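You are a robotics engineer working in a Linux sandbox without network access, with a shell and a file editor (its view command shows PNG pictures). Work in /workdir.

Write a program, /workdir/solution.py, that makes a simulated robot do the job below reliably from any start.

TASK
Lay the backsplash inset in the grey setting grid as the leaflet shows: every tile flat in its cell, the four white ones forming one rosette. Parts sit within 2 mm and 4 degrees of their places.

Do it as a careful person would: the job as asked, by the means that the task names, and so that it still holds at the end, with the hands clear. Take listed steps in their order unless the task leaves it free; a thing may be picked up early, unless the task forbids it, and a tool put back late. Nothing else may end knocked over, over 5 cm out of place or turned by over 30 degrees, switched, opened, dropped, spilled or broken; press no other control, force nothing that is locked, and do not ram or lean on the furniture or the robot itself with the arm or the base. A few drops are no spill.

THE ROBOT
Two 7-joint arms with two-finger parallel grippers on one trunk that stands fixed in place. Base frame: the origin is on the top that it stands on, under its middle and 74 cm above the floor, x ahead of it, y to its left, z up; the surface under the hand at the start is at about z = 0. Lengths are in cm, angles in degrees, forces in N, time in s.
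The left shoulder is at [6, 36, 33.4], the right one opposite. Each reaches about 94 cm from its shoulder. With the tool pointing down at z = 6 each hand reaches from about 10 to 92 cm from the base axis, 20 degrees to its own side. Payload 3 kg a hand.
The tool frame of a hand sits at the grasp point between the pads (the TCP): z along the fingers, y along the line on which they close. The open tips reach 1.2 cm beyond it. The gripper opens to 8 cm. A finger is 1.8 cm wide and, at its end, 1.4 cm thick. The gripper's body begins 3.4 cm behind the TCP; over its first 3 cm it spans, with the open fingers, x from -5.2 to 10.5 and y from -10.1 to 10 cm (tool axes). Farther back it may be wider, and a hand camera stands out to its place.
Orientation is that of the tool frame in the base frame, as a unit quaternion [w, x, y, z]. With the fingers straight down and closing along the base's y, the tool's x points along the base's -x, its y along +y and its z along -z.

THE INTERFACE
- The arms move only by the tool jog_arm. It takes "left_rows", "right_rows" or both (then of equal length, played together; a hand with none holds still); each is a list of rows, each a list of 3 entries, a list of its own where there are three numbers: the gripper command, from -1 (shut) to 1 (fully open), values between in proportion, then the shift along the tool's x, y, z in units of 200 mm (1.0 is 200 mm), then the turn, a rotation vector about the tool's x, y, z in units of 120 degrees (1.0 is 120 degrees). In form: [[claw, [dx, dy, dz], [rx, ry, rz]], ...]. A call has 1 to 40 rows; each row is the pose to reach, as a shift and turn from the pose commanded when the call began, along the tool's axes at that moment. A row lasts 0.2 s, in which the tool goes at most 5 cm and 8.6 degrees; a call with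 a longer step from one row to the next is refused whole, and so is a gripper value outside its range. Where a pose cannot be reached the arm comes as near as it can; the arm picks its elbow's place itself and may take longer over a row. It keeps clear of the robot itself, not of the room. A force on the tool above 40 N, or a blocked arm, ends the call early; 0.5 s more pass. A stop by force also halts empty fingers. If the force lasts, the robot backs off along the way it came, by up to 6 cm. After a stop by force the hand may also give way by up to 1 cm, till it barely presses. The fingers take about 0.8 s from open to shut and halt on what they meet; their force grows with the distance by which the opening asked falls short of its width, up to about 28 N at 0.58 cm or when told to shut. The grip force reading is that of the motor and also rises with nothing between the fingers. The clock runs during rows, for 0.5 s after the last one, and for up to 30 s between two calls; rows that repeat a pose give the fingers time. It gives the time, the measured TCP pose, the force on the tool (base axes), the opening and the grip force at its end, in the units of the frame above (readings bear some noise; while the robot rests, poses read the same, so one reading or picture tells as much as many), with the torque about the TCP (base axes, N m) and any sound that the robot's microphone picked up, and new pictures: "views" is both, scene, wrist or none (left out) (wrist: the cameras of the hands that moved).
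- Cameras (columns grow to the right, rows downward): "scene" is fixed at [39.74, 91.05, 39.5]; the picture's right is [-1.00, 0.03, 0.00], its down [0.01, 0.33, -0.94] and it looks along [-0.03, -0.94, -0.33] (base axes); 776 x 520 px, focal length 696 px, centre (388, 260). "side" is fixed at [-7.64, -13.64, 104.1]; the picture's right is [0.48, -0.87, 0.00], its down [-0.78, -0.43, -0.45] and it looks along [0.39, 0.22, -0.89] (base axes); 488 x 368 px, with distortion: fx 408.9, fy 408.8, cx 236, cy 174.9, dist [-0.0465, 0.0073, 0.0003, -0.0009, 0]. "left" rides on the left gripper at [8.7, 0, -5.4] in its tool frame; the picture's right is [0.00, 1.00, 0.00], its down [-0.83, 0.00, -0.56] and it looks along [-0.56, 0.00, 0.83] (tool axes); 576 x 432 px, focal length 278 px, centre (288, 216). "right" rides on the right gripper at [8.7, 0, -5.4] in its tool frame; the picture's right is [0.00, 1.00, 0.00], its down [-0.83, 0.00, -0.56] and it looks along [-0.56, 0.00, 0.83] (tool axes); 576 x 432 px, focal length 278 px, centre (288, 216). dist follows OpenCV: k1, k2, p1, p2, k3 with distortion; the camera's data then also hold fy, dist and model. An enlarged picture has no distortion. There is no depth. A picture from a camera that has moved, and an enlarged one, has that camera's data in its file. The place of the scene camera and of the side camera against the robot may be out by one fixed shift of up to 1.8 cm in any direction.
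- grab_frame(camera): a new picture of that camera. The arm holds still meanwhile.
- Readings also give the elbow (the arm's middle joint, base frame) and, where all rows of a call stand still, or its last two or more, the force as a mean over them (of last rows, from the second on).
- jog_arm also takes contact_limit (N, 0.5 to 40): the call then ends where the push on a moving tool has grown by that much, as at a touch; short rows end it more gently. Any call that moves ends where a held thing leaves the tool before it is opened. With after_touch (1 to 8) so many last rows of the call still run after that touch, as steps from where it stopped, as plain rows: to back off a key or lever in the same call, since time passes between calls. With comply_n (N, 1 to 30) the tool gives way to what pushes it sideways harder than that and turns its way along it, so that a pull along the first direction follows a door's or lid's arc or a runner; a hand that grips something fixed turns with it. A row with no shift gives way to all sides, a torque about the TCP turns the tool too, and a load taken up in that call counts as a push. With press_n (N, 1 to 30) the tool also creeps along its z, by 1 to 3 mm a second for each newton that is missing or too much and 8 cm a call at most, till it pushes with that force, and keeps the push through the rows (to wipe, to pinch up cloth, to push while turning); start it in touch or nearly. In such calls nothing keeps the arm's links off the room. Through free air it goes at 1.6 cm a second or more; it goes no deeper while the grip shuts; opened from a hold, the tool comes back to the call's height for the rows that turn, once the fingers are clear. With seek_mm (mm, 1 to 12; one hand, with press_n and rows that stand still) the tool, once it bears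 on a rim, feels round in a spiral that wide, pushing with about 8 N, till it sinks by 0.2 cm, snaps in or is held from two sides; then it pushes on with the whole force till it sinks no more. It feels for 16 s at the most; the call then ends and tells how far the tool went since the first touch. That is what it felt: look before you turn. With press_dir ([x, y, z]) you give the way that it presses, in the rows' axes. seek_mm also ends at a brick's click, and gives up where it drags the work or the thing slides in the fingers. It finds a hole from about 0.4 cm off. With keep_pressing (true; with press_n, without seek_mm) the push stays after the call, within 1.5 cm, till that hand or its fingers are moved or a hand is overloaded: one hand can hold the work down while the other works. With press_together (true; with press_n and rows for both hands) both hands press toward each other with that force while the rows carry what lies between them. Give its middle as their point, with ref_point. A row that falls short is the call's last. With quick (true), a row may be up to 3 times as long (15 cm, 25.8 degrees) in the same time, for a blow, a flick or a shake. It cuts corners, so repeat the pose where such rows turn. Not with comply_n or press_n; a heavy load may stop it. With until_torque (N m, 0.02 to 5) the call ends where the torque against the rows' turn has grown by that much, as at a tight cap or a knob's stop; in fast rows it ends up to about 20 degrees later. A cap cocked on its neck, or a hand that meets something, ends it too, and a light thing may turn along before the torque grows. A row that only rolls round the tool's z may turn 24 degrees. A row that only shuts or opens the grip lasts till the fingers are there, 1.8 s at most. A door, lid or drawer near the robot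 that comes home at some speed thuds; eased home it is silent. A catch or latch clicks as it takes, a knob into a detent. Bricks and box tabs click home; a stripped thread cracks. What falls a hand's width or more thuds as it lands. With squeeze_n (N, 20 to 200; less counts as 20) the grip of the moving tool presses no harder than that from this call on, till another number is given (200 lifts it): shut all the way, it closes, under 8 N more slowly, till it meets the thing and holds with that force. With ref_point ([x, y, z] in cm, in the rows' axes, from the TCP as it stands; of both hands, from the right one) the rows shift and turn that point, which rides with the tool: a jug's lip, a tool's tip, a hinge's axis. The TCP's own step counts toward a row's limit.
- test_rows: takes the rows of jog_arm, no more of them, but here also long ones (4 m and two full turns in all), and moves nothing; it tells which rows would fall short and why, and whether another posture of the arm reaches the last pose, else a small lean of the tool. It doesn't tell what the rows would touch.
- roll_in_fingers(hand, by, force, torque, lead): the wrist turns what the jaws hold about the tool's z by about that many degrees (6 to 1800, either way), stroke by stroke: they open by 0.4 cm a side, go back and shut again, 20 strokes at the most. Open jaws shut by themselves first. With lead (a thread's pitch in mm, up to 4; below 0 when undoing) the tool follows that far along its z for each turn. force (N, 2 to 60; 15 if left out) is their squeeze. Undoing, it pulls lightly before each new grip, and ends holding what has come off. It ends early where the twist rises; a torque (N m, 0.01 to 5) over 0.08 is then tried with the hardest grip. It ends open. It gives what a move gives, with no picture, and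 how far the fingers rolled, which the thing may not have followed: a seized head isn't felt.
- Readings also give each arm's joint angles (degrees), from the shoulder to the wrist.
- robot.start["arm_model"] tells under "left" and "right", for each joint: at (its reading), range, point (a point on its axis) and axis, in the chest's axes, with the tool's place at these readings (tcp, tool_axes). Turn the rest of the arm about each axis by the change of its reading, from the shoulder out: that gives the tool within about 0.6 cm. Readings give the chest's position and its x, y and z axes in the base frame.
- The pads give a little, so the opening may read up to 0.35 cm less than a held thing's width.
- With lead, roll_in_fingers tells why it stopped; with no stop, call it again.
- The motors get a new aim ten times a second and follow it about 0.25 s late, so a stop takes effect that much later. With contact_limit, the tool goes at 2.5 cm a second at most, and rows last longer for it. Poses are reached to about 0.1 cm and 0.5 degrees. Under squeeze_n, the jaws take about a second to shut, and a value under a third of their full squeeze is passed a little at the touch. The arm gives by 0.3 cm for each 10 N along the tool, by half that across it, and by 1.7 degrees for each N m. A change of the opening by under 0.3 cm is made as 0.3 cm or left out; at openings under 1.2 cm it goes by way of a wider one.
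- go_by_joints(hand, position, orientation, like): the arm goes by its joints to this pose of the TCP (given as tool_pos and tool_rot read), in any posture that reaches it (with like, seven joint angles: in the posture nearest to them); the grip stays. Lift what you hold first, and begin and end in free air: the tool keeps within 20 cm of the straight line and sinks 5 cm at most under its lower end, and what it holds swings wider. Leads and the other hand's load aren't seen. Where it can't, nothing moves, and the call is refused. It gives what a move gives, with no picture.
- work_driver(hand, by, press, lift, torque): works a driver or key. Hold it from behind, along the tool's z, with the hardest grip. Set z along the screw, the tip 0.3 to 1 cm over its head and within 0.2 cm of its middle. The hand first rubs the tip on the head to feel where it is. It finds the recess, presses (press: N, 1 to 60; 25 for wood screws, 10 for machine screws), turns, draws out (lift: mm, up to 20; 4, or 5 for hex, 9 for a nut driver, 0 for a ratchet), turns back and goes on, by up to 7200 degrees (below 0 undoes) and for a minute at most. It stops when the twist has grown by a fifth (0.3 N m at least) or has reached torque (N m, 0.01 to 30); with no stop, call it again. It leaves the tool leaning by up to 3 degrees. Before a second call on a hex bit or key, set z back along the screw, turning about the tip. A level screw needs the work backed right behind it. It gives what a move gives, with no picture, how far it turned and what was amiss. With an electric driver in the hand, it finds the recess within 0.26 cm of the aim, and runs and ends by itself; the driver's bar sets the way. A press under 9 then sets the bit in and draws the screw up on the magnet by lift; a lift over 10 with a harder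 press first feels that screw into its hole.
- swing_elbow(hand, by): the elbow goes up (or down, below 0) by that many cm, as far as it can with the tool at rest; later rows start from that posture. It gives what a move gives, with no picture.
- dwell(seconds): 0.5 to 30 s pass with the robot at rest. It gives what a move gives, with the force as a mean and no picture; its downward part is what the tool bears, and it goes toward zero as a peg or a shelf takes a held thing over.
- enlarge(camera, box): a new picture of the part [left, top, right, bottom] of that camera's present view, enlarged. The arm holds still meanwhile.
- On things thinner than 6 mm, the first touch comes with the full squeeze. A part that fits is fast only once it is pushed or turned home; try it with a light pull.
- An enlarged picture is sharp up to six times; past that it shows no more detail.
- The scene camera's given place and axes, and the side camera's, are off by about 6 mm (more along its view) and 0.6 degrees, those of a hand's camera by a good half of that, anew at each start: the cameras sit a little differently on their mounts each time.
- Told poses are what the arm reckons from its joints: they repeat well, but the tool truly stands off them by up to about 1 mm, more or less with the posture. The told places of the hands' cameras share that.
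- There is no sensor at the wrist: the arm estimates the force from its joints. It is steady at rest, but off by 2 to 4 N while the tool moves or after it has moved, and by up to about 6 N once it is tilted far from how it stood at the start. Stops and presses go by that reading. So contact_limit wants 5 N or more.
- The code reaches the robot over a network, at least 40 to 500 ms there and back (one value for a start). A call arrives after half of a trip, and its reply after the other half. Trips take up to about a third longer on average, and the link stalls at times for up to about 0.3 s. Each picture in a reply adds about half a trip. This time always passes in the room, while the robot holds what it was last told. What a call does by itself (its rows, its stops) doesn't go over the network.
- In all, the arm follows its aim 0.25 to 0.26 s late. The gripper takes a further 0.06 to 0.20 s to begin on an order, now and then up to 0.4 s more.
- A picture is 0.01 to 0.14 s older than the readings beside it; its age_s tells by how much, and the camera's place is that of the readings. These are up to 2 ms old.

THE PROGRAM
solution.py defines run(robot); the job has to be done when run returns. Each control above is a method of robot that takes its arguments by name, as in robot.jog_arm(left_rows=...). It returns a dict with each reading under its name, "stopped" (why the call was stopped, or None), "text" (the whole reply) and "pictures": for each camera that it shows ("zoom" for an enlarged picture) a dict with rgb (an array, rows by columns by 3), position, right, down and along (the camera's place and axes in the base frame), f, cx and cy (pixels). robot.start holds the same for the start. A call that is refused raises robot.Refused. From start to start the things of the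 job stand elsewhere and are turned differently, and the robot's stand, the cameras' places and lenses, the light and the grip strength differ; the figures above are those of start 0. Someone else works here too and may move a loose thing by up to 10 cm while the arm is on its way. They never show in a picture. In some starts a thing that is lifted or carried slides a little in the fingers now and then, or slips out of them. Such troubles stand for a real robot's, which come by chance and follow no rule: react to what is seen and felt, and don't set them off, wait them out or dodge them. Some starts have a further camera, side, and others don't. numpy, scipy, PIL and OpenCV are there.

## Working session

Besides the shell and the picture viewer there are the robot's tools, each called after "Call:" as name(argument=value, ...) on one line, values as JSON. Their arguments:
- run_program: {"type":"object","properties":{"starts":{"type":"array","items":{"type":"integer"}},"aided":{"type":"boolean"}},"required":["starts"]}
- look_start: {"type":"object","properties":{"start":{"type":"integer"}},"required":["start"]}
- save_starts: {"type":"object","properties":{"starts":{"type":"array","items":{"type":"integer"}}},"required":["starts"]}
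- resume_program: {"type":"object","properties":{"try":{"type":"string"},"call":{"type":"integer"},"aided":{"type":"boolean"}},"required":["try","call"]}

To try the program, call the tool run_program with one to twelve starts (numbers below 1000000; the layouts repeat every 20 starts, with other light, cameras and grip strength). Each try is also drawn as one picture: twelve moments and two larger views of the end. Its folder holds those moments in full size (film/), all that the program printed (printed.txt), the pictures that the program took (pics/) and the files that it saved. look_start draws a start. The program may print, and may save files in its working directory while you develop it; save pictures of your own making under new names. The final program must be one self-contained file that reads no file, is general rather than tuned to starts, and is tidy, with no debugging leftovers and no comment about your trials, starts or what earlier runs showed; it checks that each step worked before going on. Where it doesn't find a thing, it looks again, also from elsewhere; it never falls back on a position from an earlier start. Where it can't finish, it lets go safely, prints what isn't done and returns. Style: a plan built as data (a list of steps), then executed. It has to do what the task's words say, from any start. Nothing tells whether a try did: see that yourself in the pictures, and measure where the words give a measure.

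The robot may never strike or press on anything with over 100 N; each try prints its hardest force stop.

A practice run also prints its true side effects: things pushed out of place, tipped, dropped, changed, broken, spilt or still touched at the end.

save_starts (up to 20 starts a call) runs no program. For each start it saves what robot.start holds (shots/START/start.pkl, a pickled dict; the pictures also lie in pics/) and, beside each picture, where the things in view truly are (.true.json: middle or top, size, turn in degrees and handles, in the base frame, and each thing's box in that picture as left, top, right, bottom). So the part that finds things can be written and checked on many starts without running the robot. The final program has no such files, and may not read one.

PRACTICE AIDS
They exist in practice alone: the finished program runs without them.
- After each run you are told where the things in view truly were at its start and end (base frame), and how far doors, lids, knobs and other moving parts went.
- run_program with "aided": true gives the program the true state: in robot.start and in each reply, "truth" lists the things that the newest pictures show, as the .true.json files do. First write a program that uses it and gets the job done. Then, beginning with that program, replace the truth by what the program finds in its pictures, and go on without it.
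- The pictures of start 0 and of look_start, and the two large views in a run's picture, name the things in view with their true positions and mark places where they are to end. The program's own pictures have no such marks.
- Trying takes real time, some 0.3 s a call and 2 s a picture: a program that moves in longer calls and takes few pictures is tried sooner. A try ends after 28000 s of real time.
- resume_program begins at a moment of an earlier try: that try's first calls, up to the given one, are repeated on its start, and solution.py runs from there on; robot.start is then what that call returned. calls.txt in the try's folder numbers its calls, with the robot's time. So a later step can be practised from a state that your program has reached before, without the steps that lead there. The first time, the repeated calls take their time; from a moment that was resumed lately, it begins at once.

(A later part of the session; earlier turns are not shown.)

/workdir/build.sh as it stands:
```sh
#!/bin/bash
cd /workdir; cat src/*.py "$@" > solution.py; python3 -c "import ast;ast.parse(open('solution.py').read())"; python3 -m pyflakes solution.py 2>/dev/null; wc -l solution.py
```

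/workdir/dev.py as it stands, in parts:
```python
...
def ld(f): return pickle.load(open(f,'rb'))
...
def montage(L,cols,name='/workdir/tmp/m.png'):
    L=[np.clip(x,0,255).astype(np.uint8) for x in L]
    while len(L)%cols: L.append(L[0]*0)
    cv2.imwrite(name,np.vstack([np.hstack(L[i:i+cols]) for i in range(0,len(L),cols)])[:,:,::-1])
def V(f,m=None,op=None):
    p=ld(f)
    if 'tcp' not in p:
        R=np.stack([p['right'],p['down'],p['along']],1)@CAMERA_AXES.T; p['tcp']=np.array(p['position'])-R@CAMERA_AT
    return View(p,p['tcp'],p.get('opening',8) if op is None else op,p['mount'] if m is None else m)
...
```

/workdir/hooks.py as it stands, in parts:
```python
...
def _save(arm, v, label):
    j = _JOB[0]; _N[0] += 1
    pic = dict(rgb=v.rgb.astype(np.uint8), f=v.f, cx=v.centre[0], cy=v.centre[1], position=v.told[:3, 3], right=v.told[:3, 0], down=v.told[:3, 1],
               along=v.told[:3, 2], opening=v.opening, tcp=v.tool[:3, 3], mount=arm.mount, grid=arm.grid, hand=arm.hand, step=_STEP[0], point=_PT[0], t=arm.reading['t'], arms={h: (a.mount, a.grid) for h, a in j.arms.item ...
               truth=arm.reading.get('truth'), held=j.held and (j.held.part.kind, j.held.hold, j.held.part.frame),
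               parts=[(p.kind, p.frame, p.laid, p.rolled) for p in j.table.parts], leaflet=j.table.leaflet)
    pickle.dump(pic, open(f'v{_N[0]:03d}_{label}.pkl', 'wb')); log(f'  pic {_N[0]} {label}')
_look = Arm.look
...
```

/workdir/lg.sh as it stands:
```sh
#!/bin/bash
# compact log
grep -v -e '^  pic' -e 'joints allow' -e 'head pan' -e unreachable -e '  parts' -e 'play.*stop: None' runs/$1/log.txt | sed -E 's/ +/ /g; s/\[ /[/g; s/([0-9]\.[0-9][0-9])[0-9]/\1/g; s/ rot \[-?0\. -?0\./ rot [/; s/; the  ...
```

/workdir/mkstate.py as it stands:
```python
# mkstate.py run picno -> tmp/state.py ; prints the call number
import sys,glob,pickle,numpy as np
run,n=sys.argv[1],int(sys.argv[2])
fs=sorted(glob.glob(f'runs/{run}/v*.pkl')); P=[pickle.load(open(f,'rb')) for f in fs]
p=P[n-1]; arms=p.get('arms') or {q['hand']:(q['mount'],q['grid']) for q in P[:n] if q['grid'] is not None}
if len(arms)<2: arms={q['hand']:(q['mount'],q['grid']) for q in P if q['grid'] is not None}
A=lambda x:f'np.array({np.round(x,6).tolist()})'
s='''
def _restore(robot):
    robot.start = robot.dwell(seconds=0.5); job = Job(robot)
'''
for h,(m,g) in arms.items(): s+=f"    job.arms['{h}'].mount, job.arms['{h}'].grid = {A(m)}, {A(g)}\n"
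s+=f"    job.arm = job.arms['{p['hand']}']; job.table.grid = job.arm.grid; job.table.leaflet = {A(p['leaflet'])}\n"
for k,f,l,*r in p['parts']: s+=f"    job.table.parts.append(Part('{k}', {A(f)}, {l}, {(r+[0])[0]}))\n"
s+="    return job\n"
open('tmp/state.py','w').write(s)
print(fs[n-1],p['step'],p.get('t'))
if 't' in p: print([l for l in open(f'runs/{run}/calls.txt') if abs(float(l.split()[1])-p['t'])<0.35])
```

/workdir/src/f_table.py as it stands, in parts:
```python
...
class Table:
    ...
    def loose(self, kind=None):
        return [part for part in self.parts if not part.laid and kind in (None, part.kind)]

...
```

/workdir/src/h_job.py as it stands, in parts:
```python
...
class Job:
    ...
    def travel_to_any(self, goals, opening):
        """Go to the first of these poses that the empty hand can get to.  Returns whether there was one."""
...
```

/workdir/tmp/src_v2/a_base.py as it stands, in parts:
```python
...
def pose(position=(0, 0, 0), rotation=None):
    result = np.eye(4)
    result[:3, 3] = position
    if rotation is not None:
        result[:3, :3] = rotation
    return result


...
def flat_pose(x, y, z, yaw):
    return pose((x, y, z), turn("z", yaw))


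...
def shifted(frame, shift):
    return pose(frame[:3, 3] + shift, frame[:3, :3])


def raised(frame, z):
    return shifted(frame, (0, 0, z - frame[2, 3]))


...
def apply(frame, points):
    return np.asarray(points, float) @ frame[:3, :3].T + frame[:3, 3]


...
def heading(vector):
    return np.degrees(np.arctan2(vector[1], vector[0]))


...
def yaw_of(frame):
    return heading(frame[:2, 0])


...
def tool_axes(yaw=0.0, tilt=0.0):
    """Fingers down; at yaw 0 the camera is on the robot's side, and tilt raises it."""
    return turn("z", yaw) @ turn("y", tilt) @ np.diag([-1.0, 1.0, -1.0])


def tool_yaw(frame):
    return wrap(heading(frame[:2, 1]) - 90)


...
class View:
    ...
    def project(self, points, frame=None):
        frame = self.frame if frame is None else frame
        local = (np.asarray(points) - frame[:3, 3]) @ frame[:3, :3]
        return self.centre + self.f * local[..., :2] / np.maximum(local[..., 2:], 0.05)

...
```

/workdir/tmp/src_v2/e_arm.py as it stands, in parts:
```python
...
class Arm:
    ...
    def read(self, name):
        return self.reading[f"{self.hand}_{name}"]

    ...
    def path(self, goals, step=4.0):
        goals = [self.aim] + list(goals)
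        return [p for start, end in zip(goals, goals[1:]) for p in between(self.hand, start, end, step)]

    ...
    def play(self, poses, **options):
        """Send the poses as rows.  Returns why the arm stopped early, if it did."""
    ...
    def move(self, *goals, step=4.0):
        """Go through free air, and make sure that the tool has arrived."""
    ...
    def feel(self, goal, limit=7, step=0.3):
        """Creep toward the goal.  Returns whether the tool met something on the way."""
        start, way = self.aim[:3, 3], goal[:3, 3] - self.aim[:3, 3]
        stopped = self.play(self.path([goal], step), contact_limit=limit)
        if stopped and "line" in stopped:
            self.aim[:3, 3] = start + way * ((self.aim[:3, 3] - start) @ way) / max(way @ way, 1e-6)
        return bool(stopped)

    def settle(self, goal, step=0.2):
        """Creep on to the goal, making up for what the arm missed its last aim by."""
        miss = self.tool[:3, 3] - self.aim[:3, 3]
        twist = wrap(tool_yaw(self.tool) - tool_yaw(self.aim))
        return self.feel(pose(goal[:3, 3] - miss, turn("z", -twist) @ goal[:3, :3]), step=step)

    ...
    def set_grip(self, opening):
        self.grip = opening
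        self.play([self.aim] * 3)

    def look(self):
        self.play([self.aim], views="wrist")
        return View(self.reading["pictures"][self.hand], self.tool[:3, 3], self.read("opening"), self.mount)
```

View /workdir/tmp/m.png

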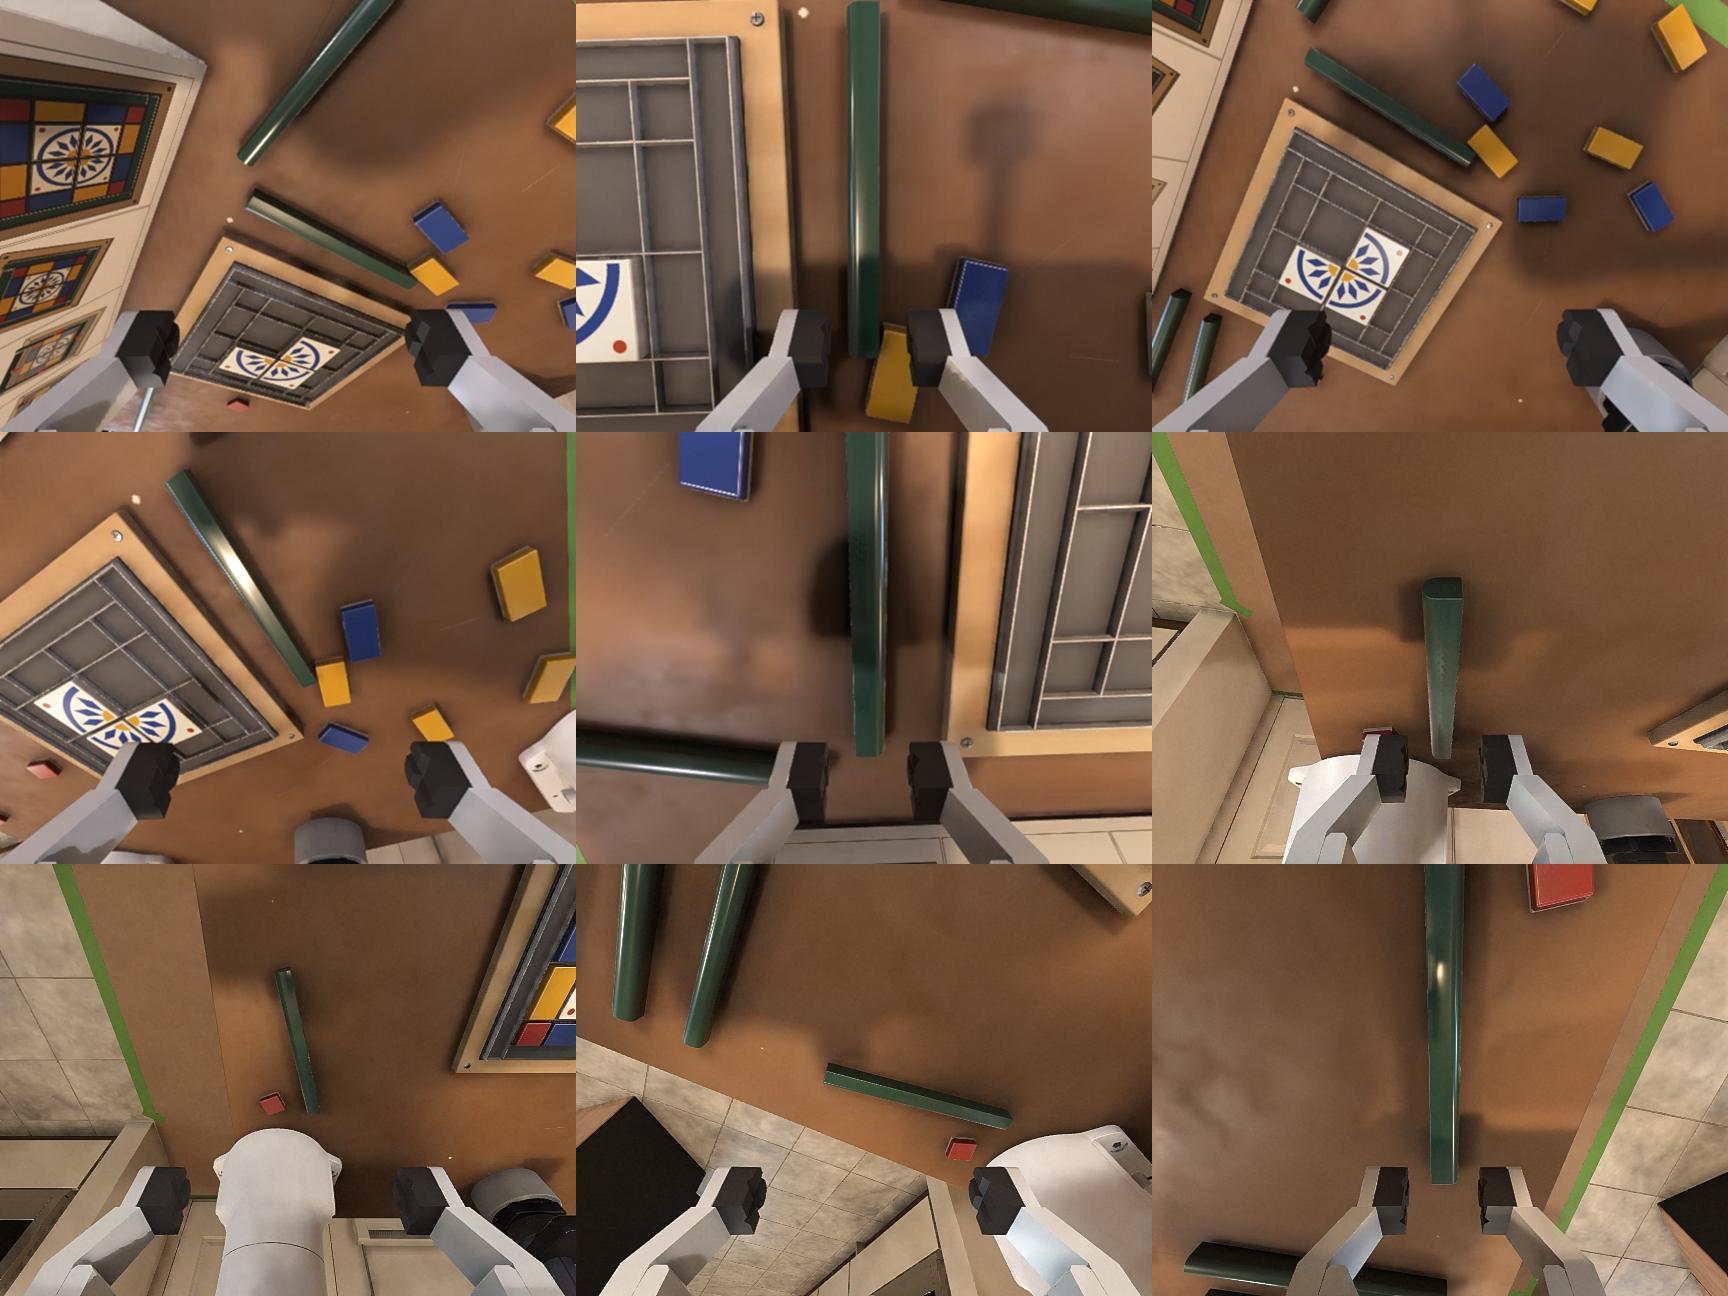

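```bash
cd /workdir && python3 mkstate.py 022_start26 74 && cat tmp/state.py | cut -c1-150 | tail -22 && cat > exp5.py <<'E'

def run(robot):
    job = _restore(robot); T = job.table; arm = job.arm
    def truth(p):
        return [(t['name'][:3], t['centre'], t['yaw'], t['tilt']) for t in arm.reading.get('truth', []) if t['name'][:3] == 'gre' and np.linalg.norm(np.array(t['centre'][:2]) - p[:2]) < 8]
    trim = min(T.loose('trim'), key=lambda p: np.linalg.norm(p.frame[:2, 3] - (36.9, -12.1)))
    f = trim.frame; print(f[:3, 3], yaw_of(f))
    arm.grip = 2.7; arm.look(); print(truth(f[:3, 3]))
    base = f[:3, 1] * (1 if f[1, 1] < 0 else -1)
    # centre it with the fingers
    g = pose(f[:3, 3] + (0, 0, 0.5 + TIP), tool_axes(tool_yaw(arm.aim)))
    arm.move(shifted(g, (0, 0, 3))); arm.settle(g); arm.set_grip(0); print('op', arm.read('opening')); c = arm.tool[:3, 3].copy(); arm.set_grip(2.7); arm.move(shifted(g, (0, 0, 4)))
    c[2] = 0
    overlap = 0.3
    tool = pose(c + base * (0.8 + 0.9 - overlap) + (0, 0, 1.4 + TIP + 1.3), tool_axes(heading(base)))
    print(job.travel_to_any([tool, tool @ flat_pose(0, 0, 0, 180)], 0)); tool = arm.aim
    arm.settle(shifted(tool, (0, 0, -0.8)))
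    arm.feel(shifted(arm.aim, (0, 0, -1.0)), 5, 0.15); print('touch', arm.tool[:3, 3] - (0, 0, TIP), (arm.tool[:3, 3] - c) @ base, arm.read('ft_force'))
    _save(arm, _look(arm), 'x'); print(truth(c))
    start = raised(arm.aim, arm.tool[2, 3]); r = np.hypot(1.4, overlap); a0 = -np.degrees(np.arctan2(overlap, 1.4))
    for a in range(0, 70, 10):
        d = base * (r * np.sin(np.radians(a)) + overlap) + (0, 0, r * np.cos(np.radians(a)) - 1.4 - 0.03)
        arm.play(arm.path([shifted(start, d)], 0.15)); _save(arm, _look(arm), 'x'); print(a, arm.tool[:3, 3] - (0, 0, TIP), arm.read('ft_force'), truth(c))
    arm.move(shifted(arm.aim, base * 0.5 + (0, 0, 0.3)), shifted(arm.aim, (0, 0, 5))); _save(arm, _look(arm), 'x'); print(truth(c))
E
./build.sh hooks.py tmp/state.py exp5.py
```

```text
runs/022_start26/v074_aim_at.pkl ('rosette', 3) 683.7
['429 683.7 s jog_arm\n']
    job.arm = job.arms['right']; job.table.grid = job.arm.grid; job.table.leaflet = np.array([[1.0, 0.0, 0.0, 51.5], [0.0, 1.0, 0.0, 2.2], [0.0, 0.0, 
    job.table.parts.append(Part('yellow', np.array([[0.988676, -0.150066, -3e-06, 17.082616], [0.150066, 0.988676, -1e-06, -19.530126], [3e-06, 1e-06,
    job.table.parts.append(Part('rosette', np.array([[-1.0, 0.000417, 0.0, 31.618124], [-0.000417, -1.0, -0.0, 1.269131], [-0.0, 0.0, 1.0, 1.5], [0.0,
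    job.table.parts.append(Part('rosette', np.array([[1.0, -0.000417, 0.0, 36.765975], [0.000417, 1.0, 0.0, 6.421278], [0.0, 0.0, 1.0, 1.5], [0.0, 0.0
    job.table.parts.append(Part('yellow', np.array([[0.997147, -0.075484, -1e-06, 28.610207], [0.075484, 0.997147, -8e-06, -28.431746], [1e-06, 8e-06,
    job.table.parts.append(Part('blue', np.array([[0.994866, -0.101197, -0.0, 35.143438], [0.101197, 0.994866, -3e-06, -34.351219], [1e-06, 2e-06, 1.0
    job.table.parts.append(Part('rosette', np.array([[-0.000417, -1.0, 0.0, 31.615976], [1.0, -0.000417, 0.0, 6.419131], [0.0, 0.0, 1.0, 1.5], [0.0, 0
    job.table.parts.append(Part('red', np.array([[0.128299, -0.991736, 0.0, 19.82335], [0.991736, 0.128299, 0.0, 37.291112], [-0.0, -0.0, 1.0, 0.00109
    job.table.parts.append(Part('trim', np.array([[0.004032, -0.999992, 1e-06, 48.565531], [0.999992, 0.004032, -2e-06, 25.246217], [2e-06, 1e-06, 1.0
    job.table.parts.append(Part('blue', np.array([[-0.91713, -0.398587, -1e-06, 9.902297], [0.398587, -0.91713, 0.0, -16.840665], [-1e-06, -0.0, 1.0, 
    job.table.parts.append(Part('red', np.array([[0.999119, -0.041976, -1e-06, 28.105403], [0.041976, 0.999119, 1e-06, 36.60477], [1e-06, -1e-06, 1.0,
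    job.table.parts.append(Part('trim', np.array([[-0.114893, -0.993378, 1e-06, 43.609168], [0.993378, -0.114893, -3e-06, 26.491832], [3e-06, 0.0, 1.0
    job.table.parts.append(Part('yellow', np.array([[-0.931196, -0.364518, -0.0, 17.973466], [0.364518, -0.931196, -1e-06, -29.876028], [-0.0, -1e-06,
    job.table.parts.append(Part('red', np.array([[0.944952, -0.327208, 0.0, 36.139103], [0.327208, 0.944952, 0.0, 38.312112], [-0.0, -0.0, 1.0, -0.000
    job.table.parts.append(Part('blue', np.array([[0.853414, -0.521233, -3e-06, 19.670022], [0.521233, 0.853414, 2e-06, -11.02082], [2e-06, -4e-06, 1.
    job.table.parts.append(Part('yellow', np.array([[0.962508, 0.271252, -6e-06, 27.057267], [-0.271252, 0.962508, 3e-06, -13.351159], [7e-06, -1e-06,
    job.table.parts.append(Part('rosette', np.array([[-0.95823, 0.286, 0.0, 17.600481], [-0.286, -0.95823, -1e-06, 30.509637], [0.0, -1e-06, 1.0, 0.00
    job.table.parts.append(Part('red', np.array([[0.283683, -0.958918, 0.0, 31.806111], [0.958918, 0.283683, -0.0, 20.325059], [0.0, 0.0, 1.0, 0.00042
    job.table.parts.append(Part('blue', np.array([[-0.970338, -0.241751, -2e-06, 30.629034], [0.241751, -0.970338, 1e-06, -17.385791], [-2e-06, 1e-06,
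    job.table.parts.append(Part('trim', np.array([[0.207233, -0.978292, -0.0, 45.289006], [0.978292, 0.207233, -2e-06, -23.183332], [2e-06, 0.0, 1.0, 
    job.table.parts.append(Part('trim', np.array([[-0.999099, -0.042431, 0.0, 37.015904], [0.042431, -0.999099, -0.0, -11.871817], [0.0, -0.0, 1.0, 0.
    return job
1778 solution.py
```

Call:
resume_program(try="022_start26", call=429, aided=true)

```text
start 26: the program ran to its end; ended at 723 s after 28 calls; force stops 0; side effects: none; picture: runs/023_start26/film.png
truly, at the start (base frame, cm): rosette tile middle [16.9, 19.3, 0.5], turned 6.0 degrees; blue border tile middle [19.7, -11.0, 0.5], turned 32.0 degrees; yellow border tile middle [17.1, -19.5, 0.5], turned 8.0 degrees; red corner tile middle [19.8, 37.2, 0.5], turned -97.0 degrees; green pencil trim middle [43.6, 26.3, 0.8], turned -83.0 degrees; rosette tile middle [17.6, 30.5, 0.5], turned -73.0 degrees; blue border tile middle [10.0, -16.8, 0.5], turned -23.0 degrees; yellow border tile middle [18.0, -29.8, 0.5], turned -21.0 degrees; red corner tile middle [28.1, 36.6, 0.5], turned -88.0 degrees; green pencil trim middle [48.5, 25.2, 0.8], turned -90.0 degrees; rosette tile middle [25.8, 22.0, 0.5], turned -164.0 degrees; blue border tile middle [30.6, -17.3, 0.5], turned -14.0 degrees; yellow border tile middle [27.2, -12.5, 0.5], turned -1.0 degrees; red corner tile middle [36.1, 38.3, 0.5], turned -71.0 degrees; green pencil trim middle [39.5, -19.5, 0.8], turned -98.0 degrees; rosette tile middle [31.0, 30.8, 0.5], turned -105.0 degrees
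truly, at the end (base frame, cm): rosette tile middle [31.7, 1.3, 2.0], turned -90.0 degrees; blue border tile middle [19.7, -11.0, 0.5], turned 32.0 degrees; yellow border tile middle [17.1, -19.5, 0.5], turned 8.0 degrees; red corner tile middle [19.8, 37.2, 0.5], turned -97.0 degrees; green pencil trim middle [43.5, 26.4, 0.8], turned -83.0 degrees; rosette tile middle [17.6, 30.5, 0.5], turned -73.0 degrees; blue border tile middle [10.0, -16.8, 0.5], turned -23.0 degrees; yellow border tile middle [18.0, -29.8, 0.5], turned -21.0 degrees; red corner tile middle [28.1, 36.6, 0.5], turned -88.0 degrees; green pencil trim middle [48.5, 25.2, 0.8], turned -90.0 degrees; rosette tile middle [36.8, 6.4, 2.0], turned 90.0 degrees; blue border tile middle [30.6, -17.3, 0.5], turned -14.0 degrees; yellow border tile middle [27.0, -13.3, 0.5], turned -16.0 degrees; red corner tile middle [36.1, 38.3, 0.5], turned -71.0 degrees; green pencil trim middle [37.0, -11.9, 0.7], turned -2.0 degrees; rosette tile middle [31.6, 6.4, 2.0], turned 180.0 degrees
[ 37.016 -11.872   0.001] 177.56815172331335
[('gre', [37.0, -11.8, 0.7], -2.0, 90)]
op 1.52
True
touch [ 36.94 -13.25   1.4 ] 1.3813024800000009 [0.1, 2.7, -1.3]
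[('gre', [37.0, -11.9, 0.7], -2.0, 90)]
0 [ 36.94 -13.54   1.41] [-1.7, 2.9, -0.4] [('gre', [37.0, -11.9, 0.7], -2.0, 90)]
10 [ 36.88 -13.77   1.4 ] [0.4, 1.7, -1.7] [('gre', [37.0, -11.9, 0.7], -2.0, 90)]
20 [ 36.88 -14.02   1.29] [-1.0, 2.9, -1.6] [('gre', [37.0, -11.9, 0.7], -2.0, 90)]
30 [ 36.87 -14.32   1.21] [-0.6, 2.1, -1.8] [('gre', [37.0, -11.9, 0.7], -2.0, 90)]
40 [ 36.84 -14.49   1.05] [0.9, 2.1, -0.6] [('gre', [37.0, -11.9, 0.7], -2.0, 90)]
50 [ 36.87 -14.64   0.88] [-0.2, 1.5, 0.5] [('gre', [37.0, -11.9, 0.7], -2.0, 90)]
60 [ 36.84 -14.84   0.67] [0.0, 2.1, -0.2] [('gre', [37.0, -11.9, 0.7], -2.0, 90)]
[('gre', [37.0, -11.9, 0.7], -2.0, 90)]
```

```bash
cd /workdir && python3 - <<'E'
s=open('exp5.py').read()
s=s[:s.index("    start = raised(arm.aim")]
s+='''    start = raised(arm.aim, arm.tool[2, 3]); r = np.hypot(1.4, overlap); a0 = -np.degrees(np.arctan2(overlap, 1.4))
    for a in range(-10, 70, 10):
        d = base * (r * np.sin(np.radians(a)) + overlap) + (0, 0, r * np.cos(np.radians(a)) - 1.4 - 0.2)
        arm.play(arm.path([shifted(start, d)], 0.15)); _save(arm, _look(arm), 'x'); print(a, arm.tool[:3, 3] - (0, 0, TIP), arm.read('ft_force'), truth(c))
    arm.move(shifted(arm.aim, base * 0.5 + (0, 0, 0.3)), shifted(arm.aim, (0, 0, 5))); _save(arm, _look(arm), 'x'); print(truth(c))
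'''
s=s.replace('overlap = 0.3','overlap = 0.4')
open('exp5.py','w').write(s)
E
./build.sh hooks.py tmp/state.py exp5.py
```

```text
1778 solution.py
```

Call:
resume_program(try="022_start26", call=429, aided=true)

```text
start 26: the program ran to its end; ended at 725 s after 30 calls; force stops 0; side effects: none; picture: runs/024_start26/film.png
truly, at the start (base frame, cm): rosette tile middle [16.9, 19.3, 0.5], turned 6.0 degrees; blue border tile middle [19.7, -11.0, 0.5], turned 32.0 degrees; yellow border tile middle [17.1, -19.5, 0.5], turned 8.0 degrees; red corner tile middle [19.8, 37.2, 0.5], turned -97.0 degrees; green pencil trim middle [43.6, 26.3, 0.8], turned -83.0 degrees; rosette tile middle [17.6, 30.5, 0.5], turned -73.0 degrees; blue border tile middle [10.0, -16.8, 0.5], turned -23.0 degrees; yellow border tile middle [18.0, -29.8, 0.5], turned -21.0 degrees; red corner tile middle [28.1, 36.6, 0.5], turned -88.0 degrees; green pencil trim middle [48.5, 25.2, 0.8], turned -90.0 degrees; rosette tile middle [25.8, 22.0, 0.5], turned -164.0 degrees; blue border tile middle [30.6, -17.3, 0.5], turned -14.0 degrees; yellow border tile middle [27.2, -12.5, 0.5], turned -1.0 degrees; red corner tile middle [36.1, 38.3, 0.5], turned -71.0 degrees; green pencil trim middle [39.5, -19.5, 0.8], turned -98.0 degrees; rosette tile middle [31.0, 30.8, 0.5], turned -105.0 degrees
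truly, at the end (base frame, cm): rosette tile middle [31.7, 1.3, 2.0], turned -90.0 degrees; blue border tile middle [19.7, -11.0, 0.5], turned 32.0 degrees; yellow border tile middle [17.1, -19.5, 0.5], turned 8.0 degrees; red corner tile middle [19.8, 37.2, 0.5], turned -97.0 degrees; green pencil trim middle [43.5, 26.4, 0.8], turned -83.0 degrees; rosette tile middle [17.6, 30.5, 0.5], turned -73.0 degrees; blue border tile middle [10.0, -16.8, 0.5], turned -23.0 degrees; yellow border tile middle [18.0, -29.8, 0.5], turned -21.0 degrees; red corner tile middle [28.1, 36.6, 0.5], turned -88.0 degrees; green pencil trim middle [48.5, 25.2, 0.8], turned -90.0 degrees; rosette tile middle [36.8, 6.4, 2.0], turned 90.0 degrees; blue border tile middle [30.6, -17.5, 0.5], turned -10.0 degrees; yellow border tile middle [26.8, -13.9, 0.5], turned -23.0 degrees; red corner tile middle [36.1, 38.3, 0.5], turned -71.0 degrees; green pencil trim middle [36.9, -12.8, 0.8], turned -3.0 degrees; rosette tile middle [31.6, 6.4, 2.0], turned 180.0 degrees
[ 37.016 -11.872   0.001] 177.56815172331335
[('gre', [37.0, -11.8, 0.7], -2.0, 90)]
op 1.52
True
touch [ 37.02 -13.19   1.4 ] 1.3179620600000002 [0.0, 3.3, -2.0]
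[('gre', [37.0, -11.9, 0.7], -2.0, 90)]
-10 [ 37.04 -13.27   1.4 ] [0.0, 5.2, 4.0] [('gre', [37.0, -11.9, 0.7], -2.0, 88)]
0 [ 37.03 -13.55   1.43] [-1.1, 3.1, 4.5] [('gre', [37.0, -12.1, 0.9], -2.0, 76)]
10 [ 37.03 -13.83   1.42] [-0.9, 1.9, 3.1] [('gre', [37.0, -12.3, 1.0], -2.0, 66)]
20 [ 37.03 -14.15   1.31] [0.7, 1.5, 1.9] [('gre', [37.0, -12.5, 1.0], -2.0, 52)]
30 [ 36.92 -14.31   1.01] [-0.3, 2.9, -1.2] [('gre', [37.0, -12.5, 1.1], -2.0, 34)]
40 [ 36.96 -14.56   0.83] [-0.5, 2.1, -0.5] [('gre', [36.9, -12.8, 0.8], -3.0, 0)]
50 [ 36.92 -14.72   0.69] [-0.4, 1.6, -0.2] [('gre', [36.9, -12.8, 0.8], -3.0, 0)]
60 [ 36.96 -14.83   0.48] [-0.4, 1.5, -0.2] [('gre', [36.9, -12.8, 0.8], -3.0, 0)]
[('gre', [36.9, -12.8, 0.8], -3.0, 0)]
```

```bash
cd /workdir && ./lg.sh 022_start20 210 | sed -n '/lay trim 0/,$p' | grep -v 'TROUBLE in lay\|TROUBLE in slide\|TROUBLE in shift\|TROUBLE in rescue\|look_round' | cut -c1-190 | head -150
```

```text
728s lay trim 0
728s pick right trim [40.72 -20.45 -0.00] yaw 91 hold [0. 0. 1.82] tilt 0 w 1.4 op 2.7
 fit aim_at trim at [40.84 -20.42 -0.00] d [0.03 -0.11 -0. ] rot [ -0.04] share 0.95
 fit measure_hold trim at [40.82 -20.44 0.00] d [-0.01 0.00 0.00] rot [ 0.] share 0.50
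 fit check_hold trim at [43.10 4.60 3.78] d [-0.11 -0.00 0.00] rot [ -0.] share 0.90
744s put [43.01 4.73 2.01] yaw 90.0 tilt 0.0
750s touch trim [43.01 4.73 1.5 ] yaw 90.0 tilt 0.0
 play t=754.6 touch goal [43.01 4.73 3.87 ] at [43.12 4.76 4.33] F [-0.5, -0.6, 2.0] op 0.0 q [-79, -48, 129, 121, 59, 42, -80] stop: stopped in row 11 (right hand): the force on the tool ch
 rise 0.01
755s lay trim 1
755s pick right trim [44.88 -19.08 0. ] yaw 91 hold [0. 0. 1.82] tilt 0 w 1.4 op 2.7
 fit aim_at trim at [45.02 -19.09 -0. ] d [-0.00 -0.13 -0. ] rot [ -0.05] share 0.99
 play t=759.8 pick goal [45.02 -19.09 4.02 ] at [45.09 -19.05 5.22] F [1.6, 0.2, -0.6] op 2.7 q [-88, -36, 123, 145, 67, 31, -114] stop: stopped in row 2 (right hand): the force on the tool 
 TROUBLE in pick: the right arm stopped: stopped in row 2 (right hand): the force on the tool passed its limit at 40 N (the readings are from after the stop)
760s recover
763s search [45.09 -19.05 5.22]
 astray [] missing {}
770s lay trim 1
770s pick right trim [52.54 23.71 -0.00] yaw 113 hold [0. 0. 1.82] tilt 0 w 1.4 op 2.7
 play t=773.3 travel goal [52.54 23.71 6.81] at [48.22 -3.95 11.35] F [-0.2, 1.3, -0.6] op 2.66 q [-81, -37, 119, 128, 50, 44, -96] stop: stopped in row 8 (right hand): the force on the tool
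 TROUBLE in pick: the right arm stopped: stopped in row 8 (right hand): the force on the tool passed its limit at 40 N (the readings are from after the stop)
773s recover
776s search [48.22 -3.95 11.35]
 astray [] missing {}
783s lay trim 1
783s pick right trim [42.81 31.38 0. ] yaw 88 hold [0. 0. 1.82] tilt 0 w 1.4 op 2.7
 fit aim_at trim at [42.8 31.44 -0.00] d [0.05 0.02 -0.00] rot [ -0.15] share 0.85
 fit measure_hold trim at [42.86 31.43 0.00] d [-0.01 -0.00 0.00] rot [ 0.00] share 0.90
 fit check_hold trim at [33.42 12.68 3.79] d [0.00 -0.00 0.00] rot [ 0.] share 0.85
800s put [33.36 12.62 2.01] yaw -180.0 tilt 0.0
807s touch trim [33.36 12.62 1.5 ] yaw -180.0 tilt 0.0
 play t=811.8 touch goal [33.36 12.62 3.87 ] at [33.44 12.72 4.34] F [1.2, 0.6, -0.8] op 0.0 q [-79, -40, 142, 121, 44, 34, -149] stop: stopped in row 12 (right hand): the force on the tool 
 rise 0.02
812s lay trim 2
824s pick left trim [52.54 23.71 -0.00] yaw -67 hold [0. 0. 1.82] tilt 0 w 1.4 op 2.7
 fit aim_at trim at [52.44 23.47 -0.00] d [-0.19 0.18 0.00] rot [ -0.24] share 0.89
 fit measure_hold trim at [52.50 23.48 0.00] d [-0.00 0.00 0.00] rot [ 0.] share 0.64
 fit check_hold trim at [25.4 2.91 3.77] d [0.10 0.00 0.00] rot [ 0.00] share 0.76
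 fit check_hold trim at [25.39 2.90 3.88] d [0.09 0.00 0.11] rot [-0. 1.25 0.00] share 0.75
841s put [25.36 2.84 2.01] yaw 90.0 tilt 0.0
847s touch trim [25.36 2.84 1.5 ] yaw 90.0 tilt 0.0
 play t=852.0 touch goal [25.36 2.84 3.87 ] at [25.4 2.79 4.32] F [-0.7, 2.1, 1.8] op 0.0 q [-11, 33, 57, 150, -71, 29, 20] stop: stopped in row 11 (left hand): the force on the tool passed 
 rise 0.00
852s lay trim 3
852s pick left trim [45.01 -19.12 -0.00] yaw -89 hold [0. 0. 1.82] tilt 0 w 1.4 op 2.7
 fit aim_at trim at [44.82 -19.34 -0.00] d [-0.21 0.19 -0. ] rot [ -0.26] share 0.50
 play t=859.8 settle goal [44.70 -19.40 1.80] at [44.89 -19.28 3.61] F [-1.2, 0.5, 0.8] op 2.7 q [14, 62, 50, 92, -56, 54, -5] stop: stopped in row 4 (left hand): the force on the tool chang
 TROUBLE in pick: the fingers met something on the way to the trim part
860s recover
862s search [44.89 -19.28 3.61]
 astray [] missing {}
870s lay trim 3
870s pick left trim [44.92 -19.20 0.00] yaw -89 hold [0. 0. 1.82] tilt 0 w 1.4 op 2.7
 fit aim_at trim at [44.81 -19.35 0. ] d [-0.14 0.11 -0. ] rot [ 0.00] share 0.50
 play t=877.3 settle goal [44.90 -19.36 1.86] at [44.79 -19.39 2.89] F [-1.0, 0.7, 1.4] op 2.74 q [16, 62, 47, 91, -55, 52, -5] stop: stopped in row 6 (left hand): the force on the tool chan
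 TROUBLE in pick: the fingers met something on the way to the trim part
877s recover
880s search [44.79 -19.39 2.89]
 astray [] missing {}
887s lay trim 3
898s pick right trim [44.94 -19.21 0.00] yaw 91 hold [0. 0. 1.82] tilt 0 w 1.4 op 2.7
 fit aim_at trim at [45.04 -19.09 0.00] d [0.11 -0.10 0. ] rot [ -0.04] share 1.00
 play t=906.9 settle goal [44.93 -19.15 1.81] at [45.13 -19.02 2.97] F [0.9, 1.0, -1.3] op 2.74 q [-108, -29, 142, 144, 57, 21, -109] stop: stopped in row 6 (right hand): the force on the to
 TROUBLE in pick: the fingers met something on the way to the trim part
907s recover
909s search [45.13 -19.02 2.97]
 astray [] missing {}
916s lay trim 3
916s pick right trim [45.03 -19.11 0.00] yaw 91 hold [0. 0. 1.82] tilt 0 w 1.4 op 2.7
 fit aim_at trim at [45.02 -19.08 0.00] d [0.02 0.01 -0. ] rot [ -0.03] share 0.84
 play t=923.1 settle goal [44.86 -19.16 1.84] at [45.04 -19.04 2.68] F [-0.1, 0.0, 0.8] op 2.74 q [-111, -28, 145, 145, 56, 19, -108] stop: stopped in row 7 (right hand): the force on the to
 TROUBLE in pick: the fingers met something on the way to the trim part
923s recover
926s search [45.04 -19.04 2.68]
 astray [] missing {}
932s lay trim 3
943s pick left trim [45.04 -19.12 -0. ] yaw -89 hold [0. 0. 1.82] tilt 0 w 1.4 op 2.7
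 fit aim_at trim at [44.84 -19.23 -0.00] d [-0.10 0.20 -0. ] rot [ -0.23] share 0.38
 play t=951.9 settle goal [44.75 -19.12 1.66] at [44.77 -19.38 2.31] F [-0.6, 0.5, 0.7] op 2.7 q [19, 60, 43, 92, -51, 49, -6] stop: stopped in row 8 (left hand): the force on the tool chang
 TROUBLE in pick: the fingers met something on the way to the trim part
952s recover
954s search [44.77 -19.38 2.31]
 astray [] missing {}
961s lay trim 3
961s shift trim [44.93 -19.2 -0. ]
961s pick left trim [44.93 -19.2 -0. ] yaw -89 hold [1.35 -0. 1.62] tilt 0 w 1.4 op 2.7
 fit aim_at trim at [44.85 -19.47 -0.00] d [-0.26 0.08 -0. ] rot [ -0.11] share 0.50
 play t=969.2 settle goal [44.79 -17.95 1.63] at [44.86 -18.17 2.28] F [-1.3, 0.9, 1.2] op 2.74 q [18, 58, 42, 94, -50, 48, -6] stop: stopped in row 8 (left hand): the force on the tool chan
 TROUBLE in pick: the fingers met something on the way to the trim part
969s recover
972s search [44.86 -18.17 2.28]
 astray [] missing {}
979s lay trim 3
979s shift trim [44.92 -19.20 -0. ]
979s pick left trim [44.92 -19.20 -0. ] yaw -89 hold [-1.35 0. 1.62] tilt 0 w 1.4 op 2.7
 fit aim_at trim at [44.82 -19.05 0. ] d [0.15 0.10 0. ] rot [ -0.13] share 0.87
991s put [45. -18. 0.1] yaw 90.0 tilt 0.0
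998s lay trim 3
1010s pick right trim [45. -18. 0.] yaw 90 hold [0. 0. 1.82] tilt 0 w 1.4 op 2.7
 fit aim_at trim at [45.23 -17.97 -0. ] d [0.03 -0.23 -0. ] rot [ 0.45] share 0.91
 play t=1018.9 settle goal [45.22 -18.02 1.86 ] at [45.22 -17.97 2.08] F [0.1, 1.8, 1.6] op 2.66 q [-104, -33, 139, 142, 62, 24, -110] stop: stopped in row 8 (right hand): the force on the t
 TROUBLE in pick: the fingers met something on the way to the trim part
1019s recover
1021s search [45.22 -17.97 2.08]
 astray [] missing {}
1028s lay trim 3
1028s pick right trim [45.22 -17.99 -0.00] yaw 90 hold [0. 0. 1.82] tilt 0 w 1.4 op 2.7
 fit aim_at trim at [45.19 -17.97 -0.00] d [0.01 0.03 0.00] rot [ -0.00] share 0.87
 fit measure_hold trim at [45.16 -17.95 0.00] d [0.02 0.00 0.00] rot [ -0.] share 0.98
 fit check_hold trim at [35.12 -4.79 3.75] d [-0.03 -0.00 0.00] rot [ -0.] share 0.50
1044s put [35.12 -4.92 2.01] yaw -180.0 tilt 0.0
1050s touch trim [35.12 -4.92 1.5 ] yaw -180.0 tilt 0.0
 play t=1055.0 touch goal [35.12 -4.92 3.87 ] at [35.16 -4.9 4.34] F [3.2, -0.4, 0.8] op 0.0 q [-90, -24, 146, 146, 45, 19, -166] stop: stopped in row 11 (right hand): the force on the tool 
 rise 0.02
1055s inspect
1055s lay rosette 0
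1055s lay rosette 1
1055s lay rosette 2
1055s lay rosette 3
1055s lay blue 0
1055s lay blue 1
1055s lay blue 2
1055s lay blue 3
1055s lay yellow 0
1055s lay yellow 1
1055s lay yellow 2
1055s lay yellow 3
1055s lay red 0
1055s lay red 1
1055s lay red 2
1055s lay red 3
1055s lay trim 0
1055s lay trim 1
1055s lay trim 2
1055s lay trim 3
 fit inspect rosette at [36.81 6.48 1.50] d [0. 0.05 0.00] rot [ -0.25] share 1.00
 fit inspect rosette at [31.59 1.32 1.50] d [0.06 -0.05 0.00] rot [ 0.00] share 1.00
 fit inspect rosette at [31.69 6.48 1.50] d [0.06 -0.03 0.00] rot [ -0.01] share 0.99
 fit inspect rosette at [36.77 1.32 1.50] d [-0.05 -0.03 0.00] rot [ 0.15] share 1.00
 fit inspect yellow at [36.86 -2.73 1.50] d [0.15 0.07 0.00] rot [ 0.20] share 0.76
 fit inspect trim at [33.40 12.60 1.49] d [-0.04 0.02 -0.00] rot [ 0.29] share 0.88
 fit inspect trim at [25.41 3.03 1.49] d [0.18 -0.05 -0.00] rot [ 0.10] share 0.93
 fit inspect red at [27.82 10.30 1.50] d [0.11 -0.06 0.00] rot [ -0.19] share 0.94
 fit inspect blue at [31.67 -2.71 1.5 ] d [-0.10 -0.08 0. ] rot [ 0.23] share 0.94
 fit inspect red at [40.61 10.46 1.49] d [-0.05 0.22 -0.00] rot [ 0.27] share 0.94
 fit inspect trim at [35.15 -4.98 1.49] d [-0.03 0.06 -0.00] rot [ -0.03] share 0.97
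 fit inspect blue at [36.88 10.43 1.5 ] d [0.16 0.19 0. ] rot [ 0.67] share 0.94
 fit inspect yellow at [27.66 1.28 1.50] d [0.13 -0.04 0.00] rot [ 0.25] share 1.00
 fit inspect blue at [40.81 1.18 1.49] d [-0.09 -0.04 -0.00] rot [ 0.06] share 0.94
 fit inspect red at [27.73 -2.67 1.5 ] d [-0.00 -0.01 -0. ] rot [ -0.76] share 0.93
```

```bash
cd /workdir && cat > tmp/vs.py <<'E'
import sys; sys.path.insert(0,'/workdir')
from dev import *
for r in sorted(glob.glob('runs/02[0-2]_*')):
    out=[]
    for n in (7,15):
        f=glob.glob(f'{r}/v{n:03d}_*.pkl')
        if f: p=ld(f[0]); out.append((p['leaflet'][:2,3],round(yaw_of(p['leaflet']),1)))
    print(r,out)
L=[]
fs=sorted(glob.glob('runs/022_start20/v*.pkl')); P=ld(fs[-1])
for f in fs[:3]+fs[8:11]:
    v=V(f,P['arms'][ld(f)['hand']][0]); img=v.rgb.copy()
    W=LEAFLET_WIDTH/2; q=apply(P['leaflet'],[(0,-W,0),(0,W,0),(14,W,24.2),(14,-W,24.2)])
    cv2.polylines(img,[v.project(q).astype(np.int32)],True,(255,0,255),1); L.append(img)
montage(L,3)
E
python3 tmp/vs.py
```

```text
runs/020_start0 [(array([48.1  , -8.013]), np.float64(1.5)), (array([ 64.9, -48.4]), np.float64(0.0))]
runs/020_start2 [(array([49.3  , -6.413]), np.float64(1.5)), (array([49.7  , -6.817]), np.float64(2.0))]
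runs/021_start0 [(array([48.1  , -7.813]), np.float64(1.5)), (array([ 64.9, -48.4]), np.float64(0.0))]
runs/022_start20 [(array([48.5  , -7.409]), np.float64(1.0)), (array([ 65.3, -50. ]), np.float64(0.0))]
runs/022_start21 [(array([51.3,  4.6]), np.float64(0.0)), (array([50.9,  3.4]), np.float64(0.0))]
runs/022_start22 [(array([49.3  , -6.217]), np.float64(2.0)), (array([49.9  , -6.622]), np.float64(2.5))]
runs/022_start23 [(array([51.3, -0.8]), np.float64(0.0)), (array([51.5, -1. ]), np.float64(0.0))]
runs/022_start24 [(array([49.901, -3.231]), np.float64(3.5)), (array([49.501, -3.031]), np.float64(3.5))]
runs/022_start25 [(array([50.5,  6.2]), np.float64(0.0)), (array([50.7,  5.4]), np.float64(0.0))]
runs/022_start26 [(array([51.5,  2.6]), np.float64(0.0)), (array([51.5,  2.2]), np.float64(0.0))]
runs/022_start27 [(array([50.5  ,  4.791]), np.float64(1.0)), (array([50.5  ,  4.796]), np.float64(0.5))]
runs/022_start28 [(array([50.1,  6.2]), np.float64(0.0)), (array([50.5,  6. ]), np.float64(0.0))]
runs/022_start29 [(array([51.3,  0.4]), np.float64(0.0)), (array([52.1,  0.4]), np.float64(0.0))]
runs/022_start30 [(array([51.1,  4.2]), np.float64(0.0)), (array([50.9,  4.4]), np.float64(0.0))]
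runs/022_start36 [(array([50.3,  5.6]), np.float64(0.0)), (array([51.1,  5.2]), np.float64(0.0))]
```

```bash
cd /workdir && cat > tmp/vs.py <<'E'
import sys; sys.path.insert(0,'/workdir')
from dev import *
L=[]
for s in (20,29,36):
  fs=sorted(glob.glob(f'runs/022_start{s}/v*.pkl')); P=ld(fs[-1]); A=ld(fs[6])['leaflet']; B=P['leaflet']
  for f in [fs[0],fs[8],fs[10]]:
    v=V(f,P['arms'][ld(f)['hand']][0]); img=v.rgb.copy()
    for F,c in ((A,(255,0,255)),(B,(0,255,255))):
        W=LEAFLET_WIDTH/2; q=apply(F,[(0,-W,0),(0,W,0),(7,W,12.1),(7,-W,12.1)])
        cv2.polylines(img,[v.project(q).astype(np.int32)],True,c,1)
    L.append(img)
montage(L,3)
E
python3 tmp/vs.py
```

```text
(no output)
```

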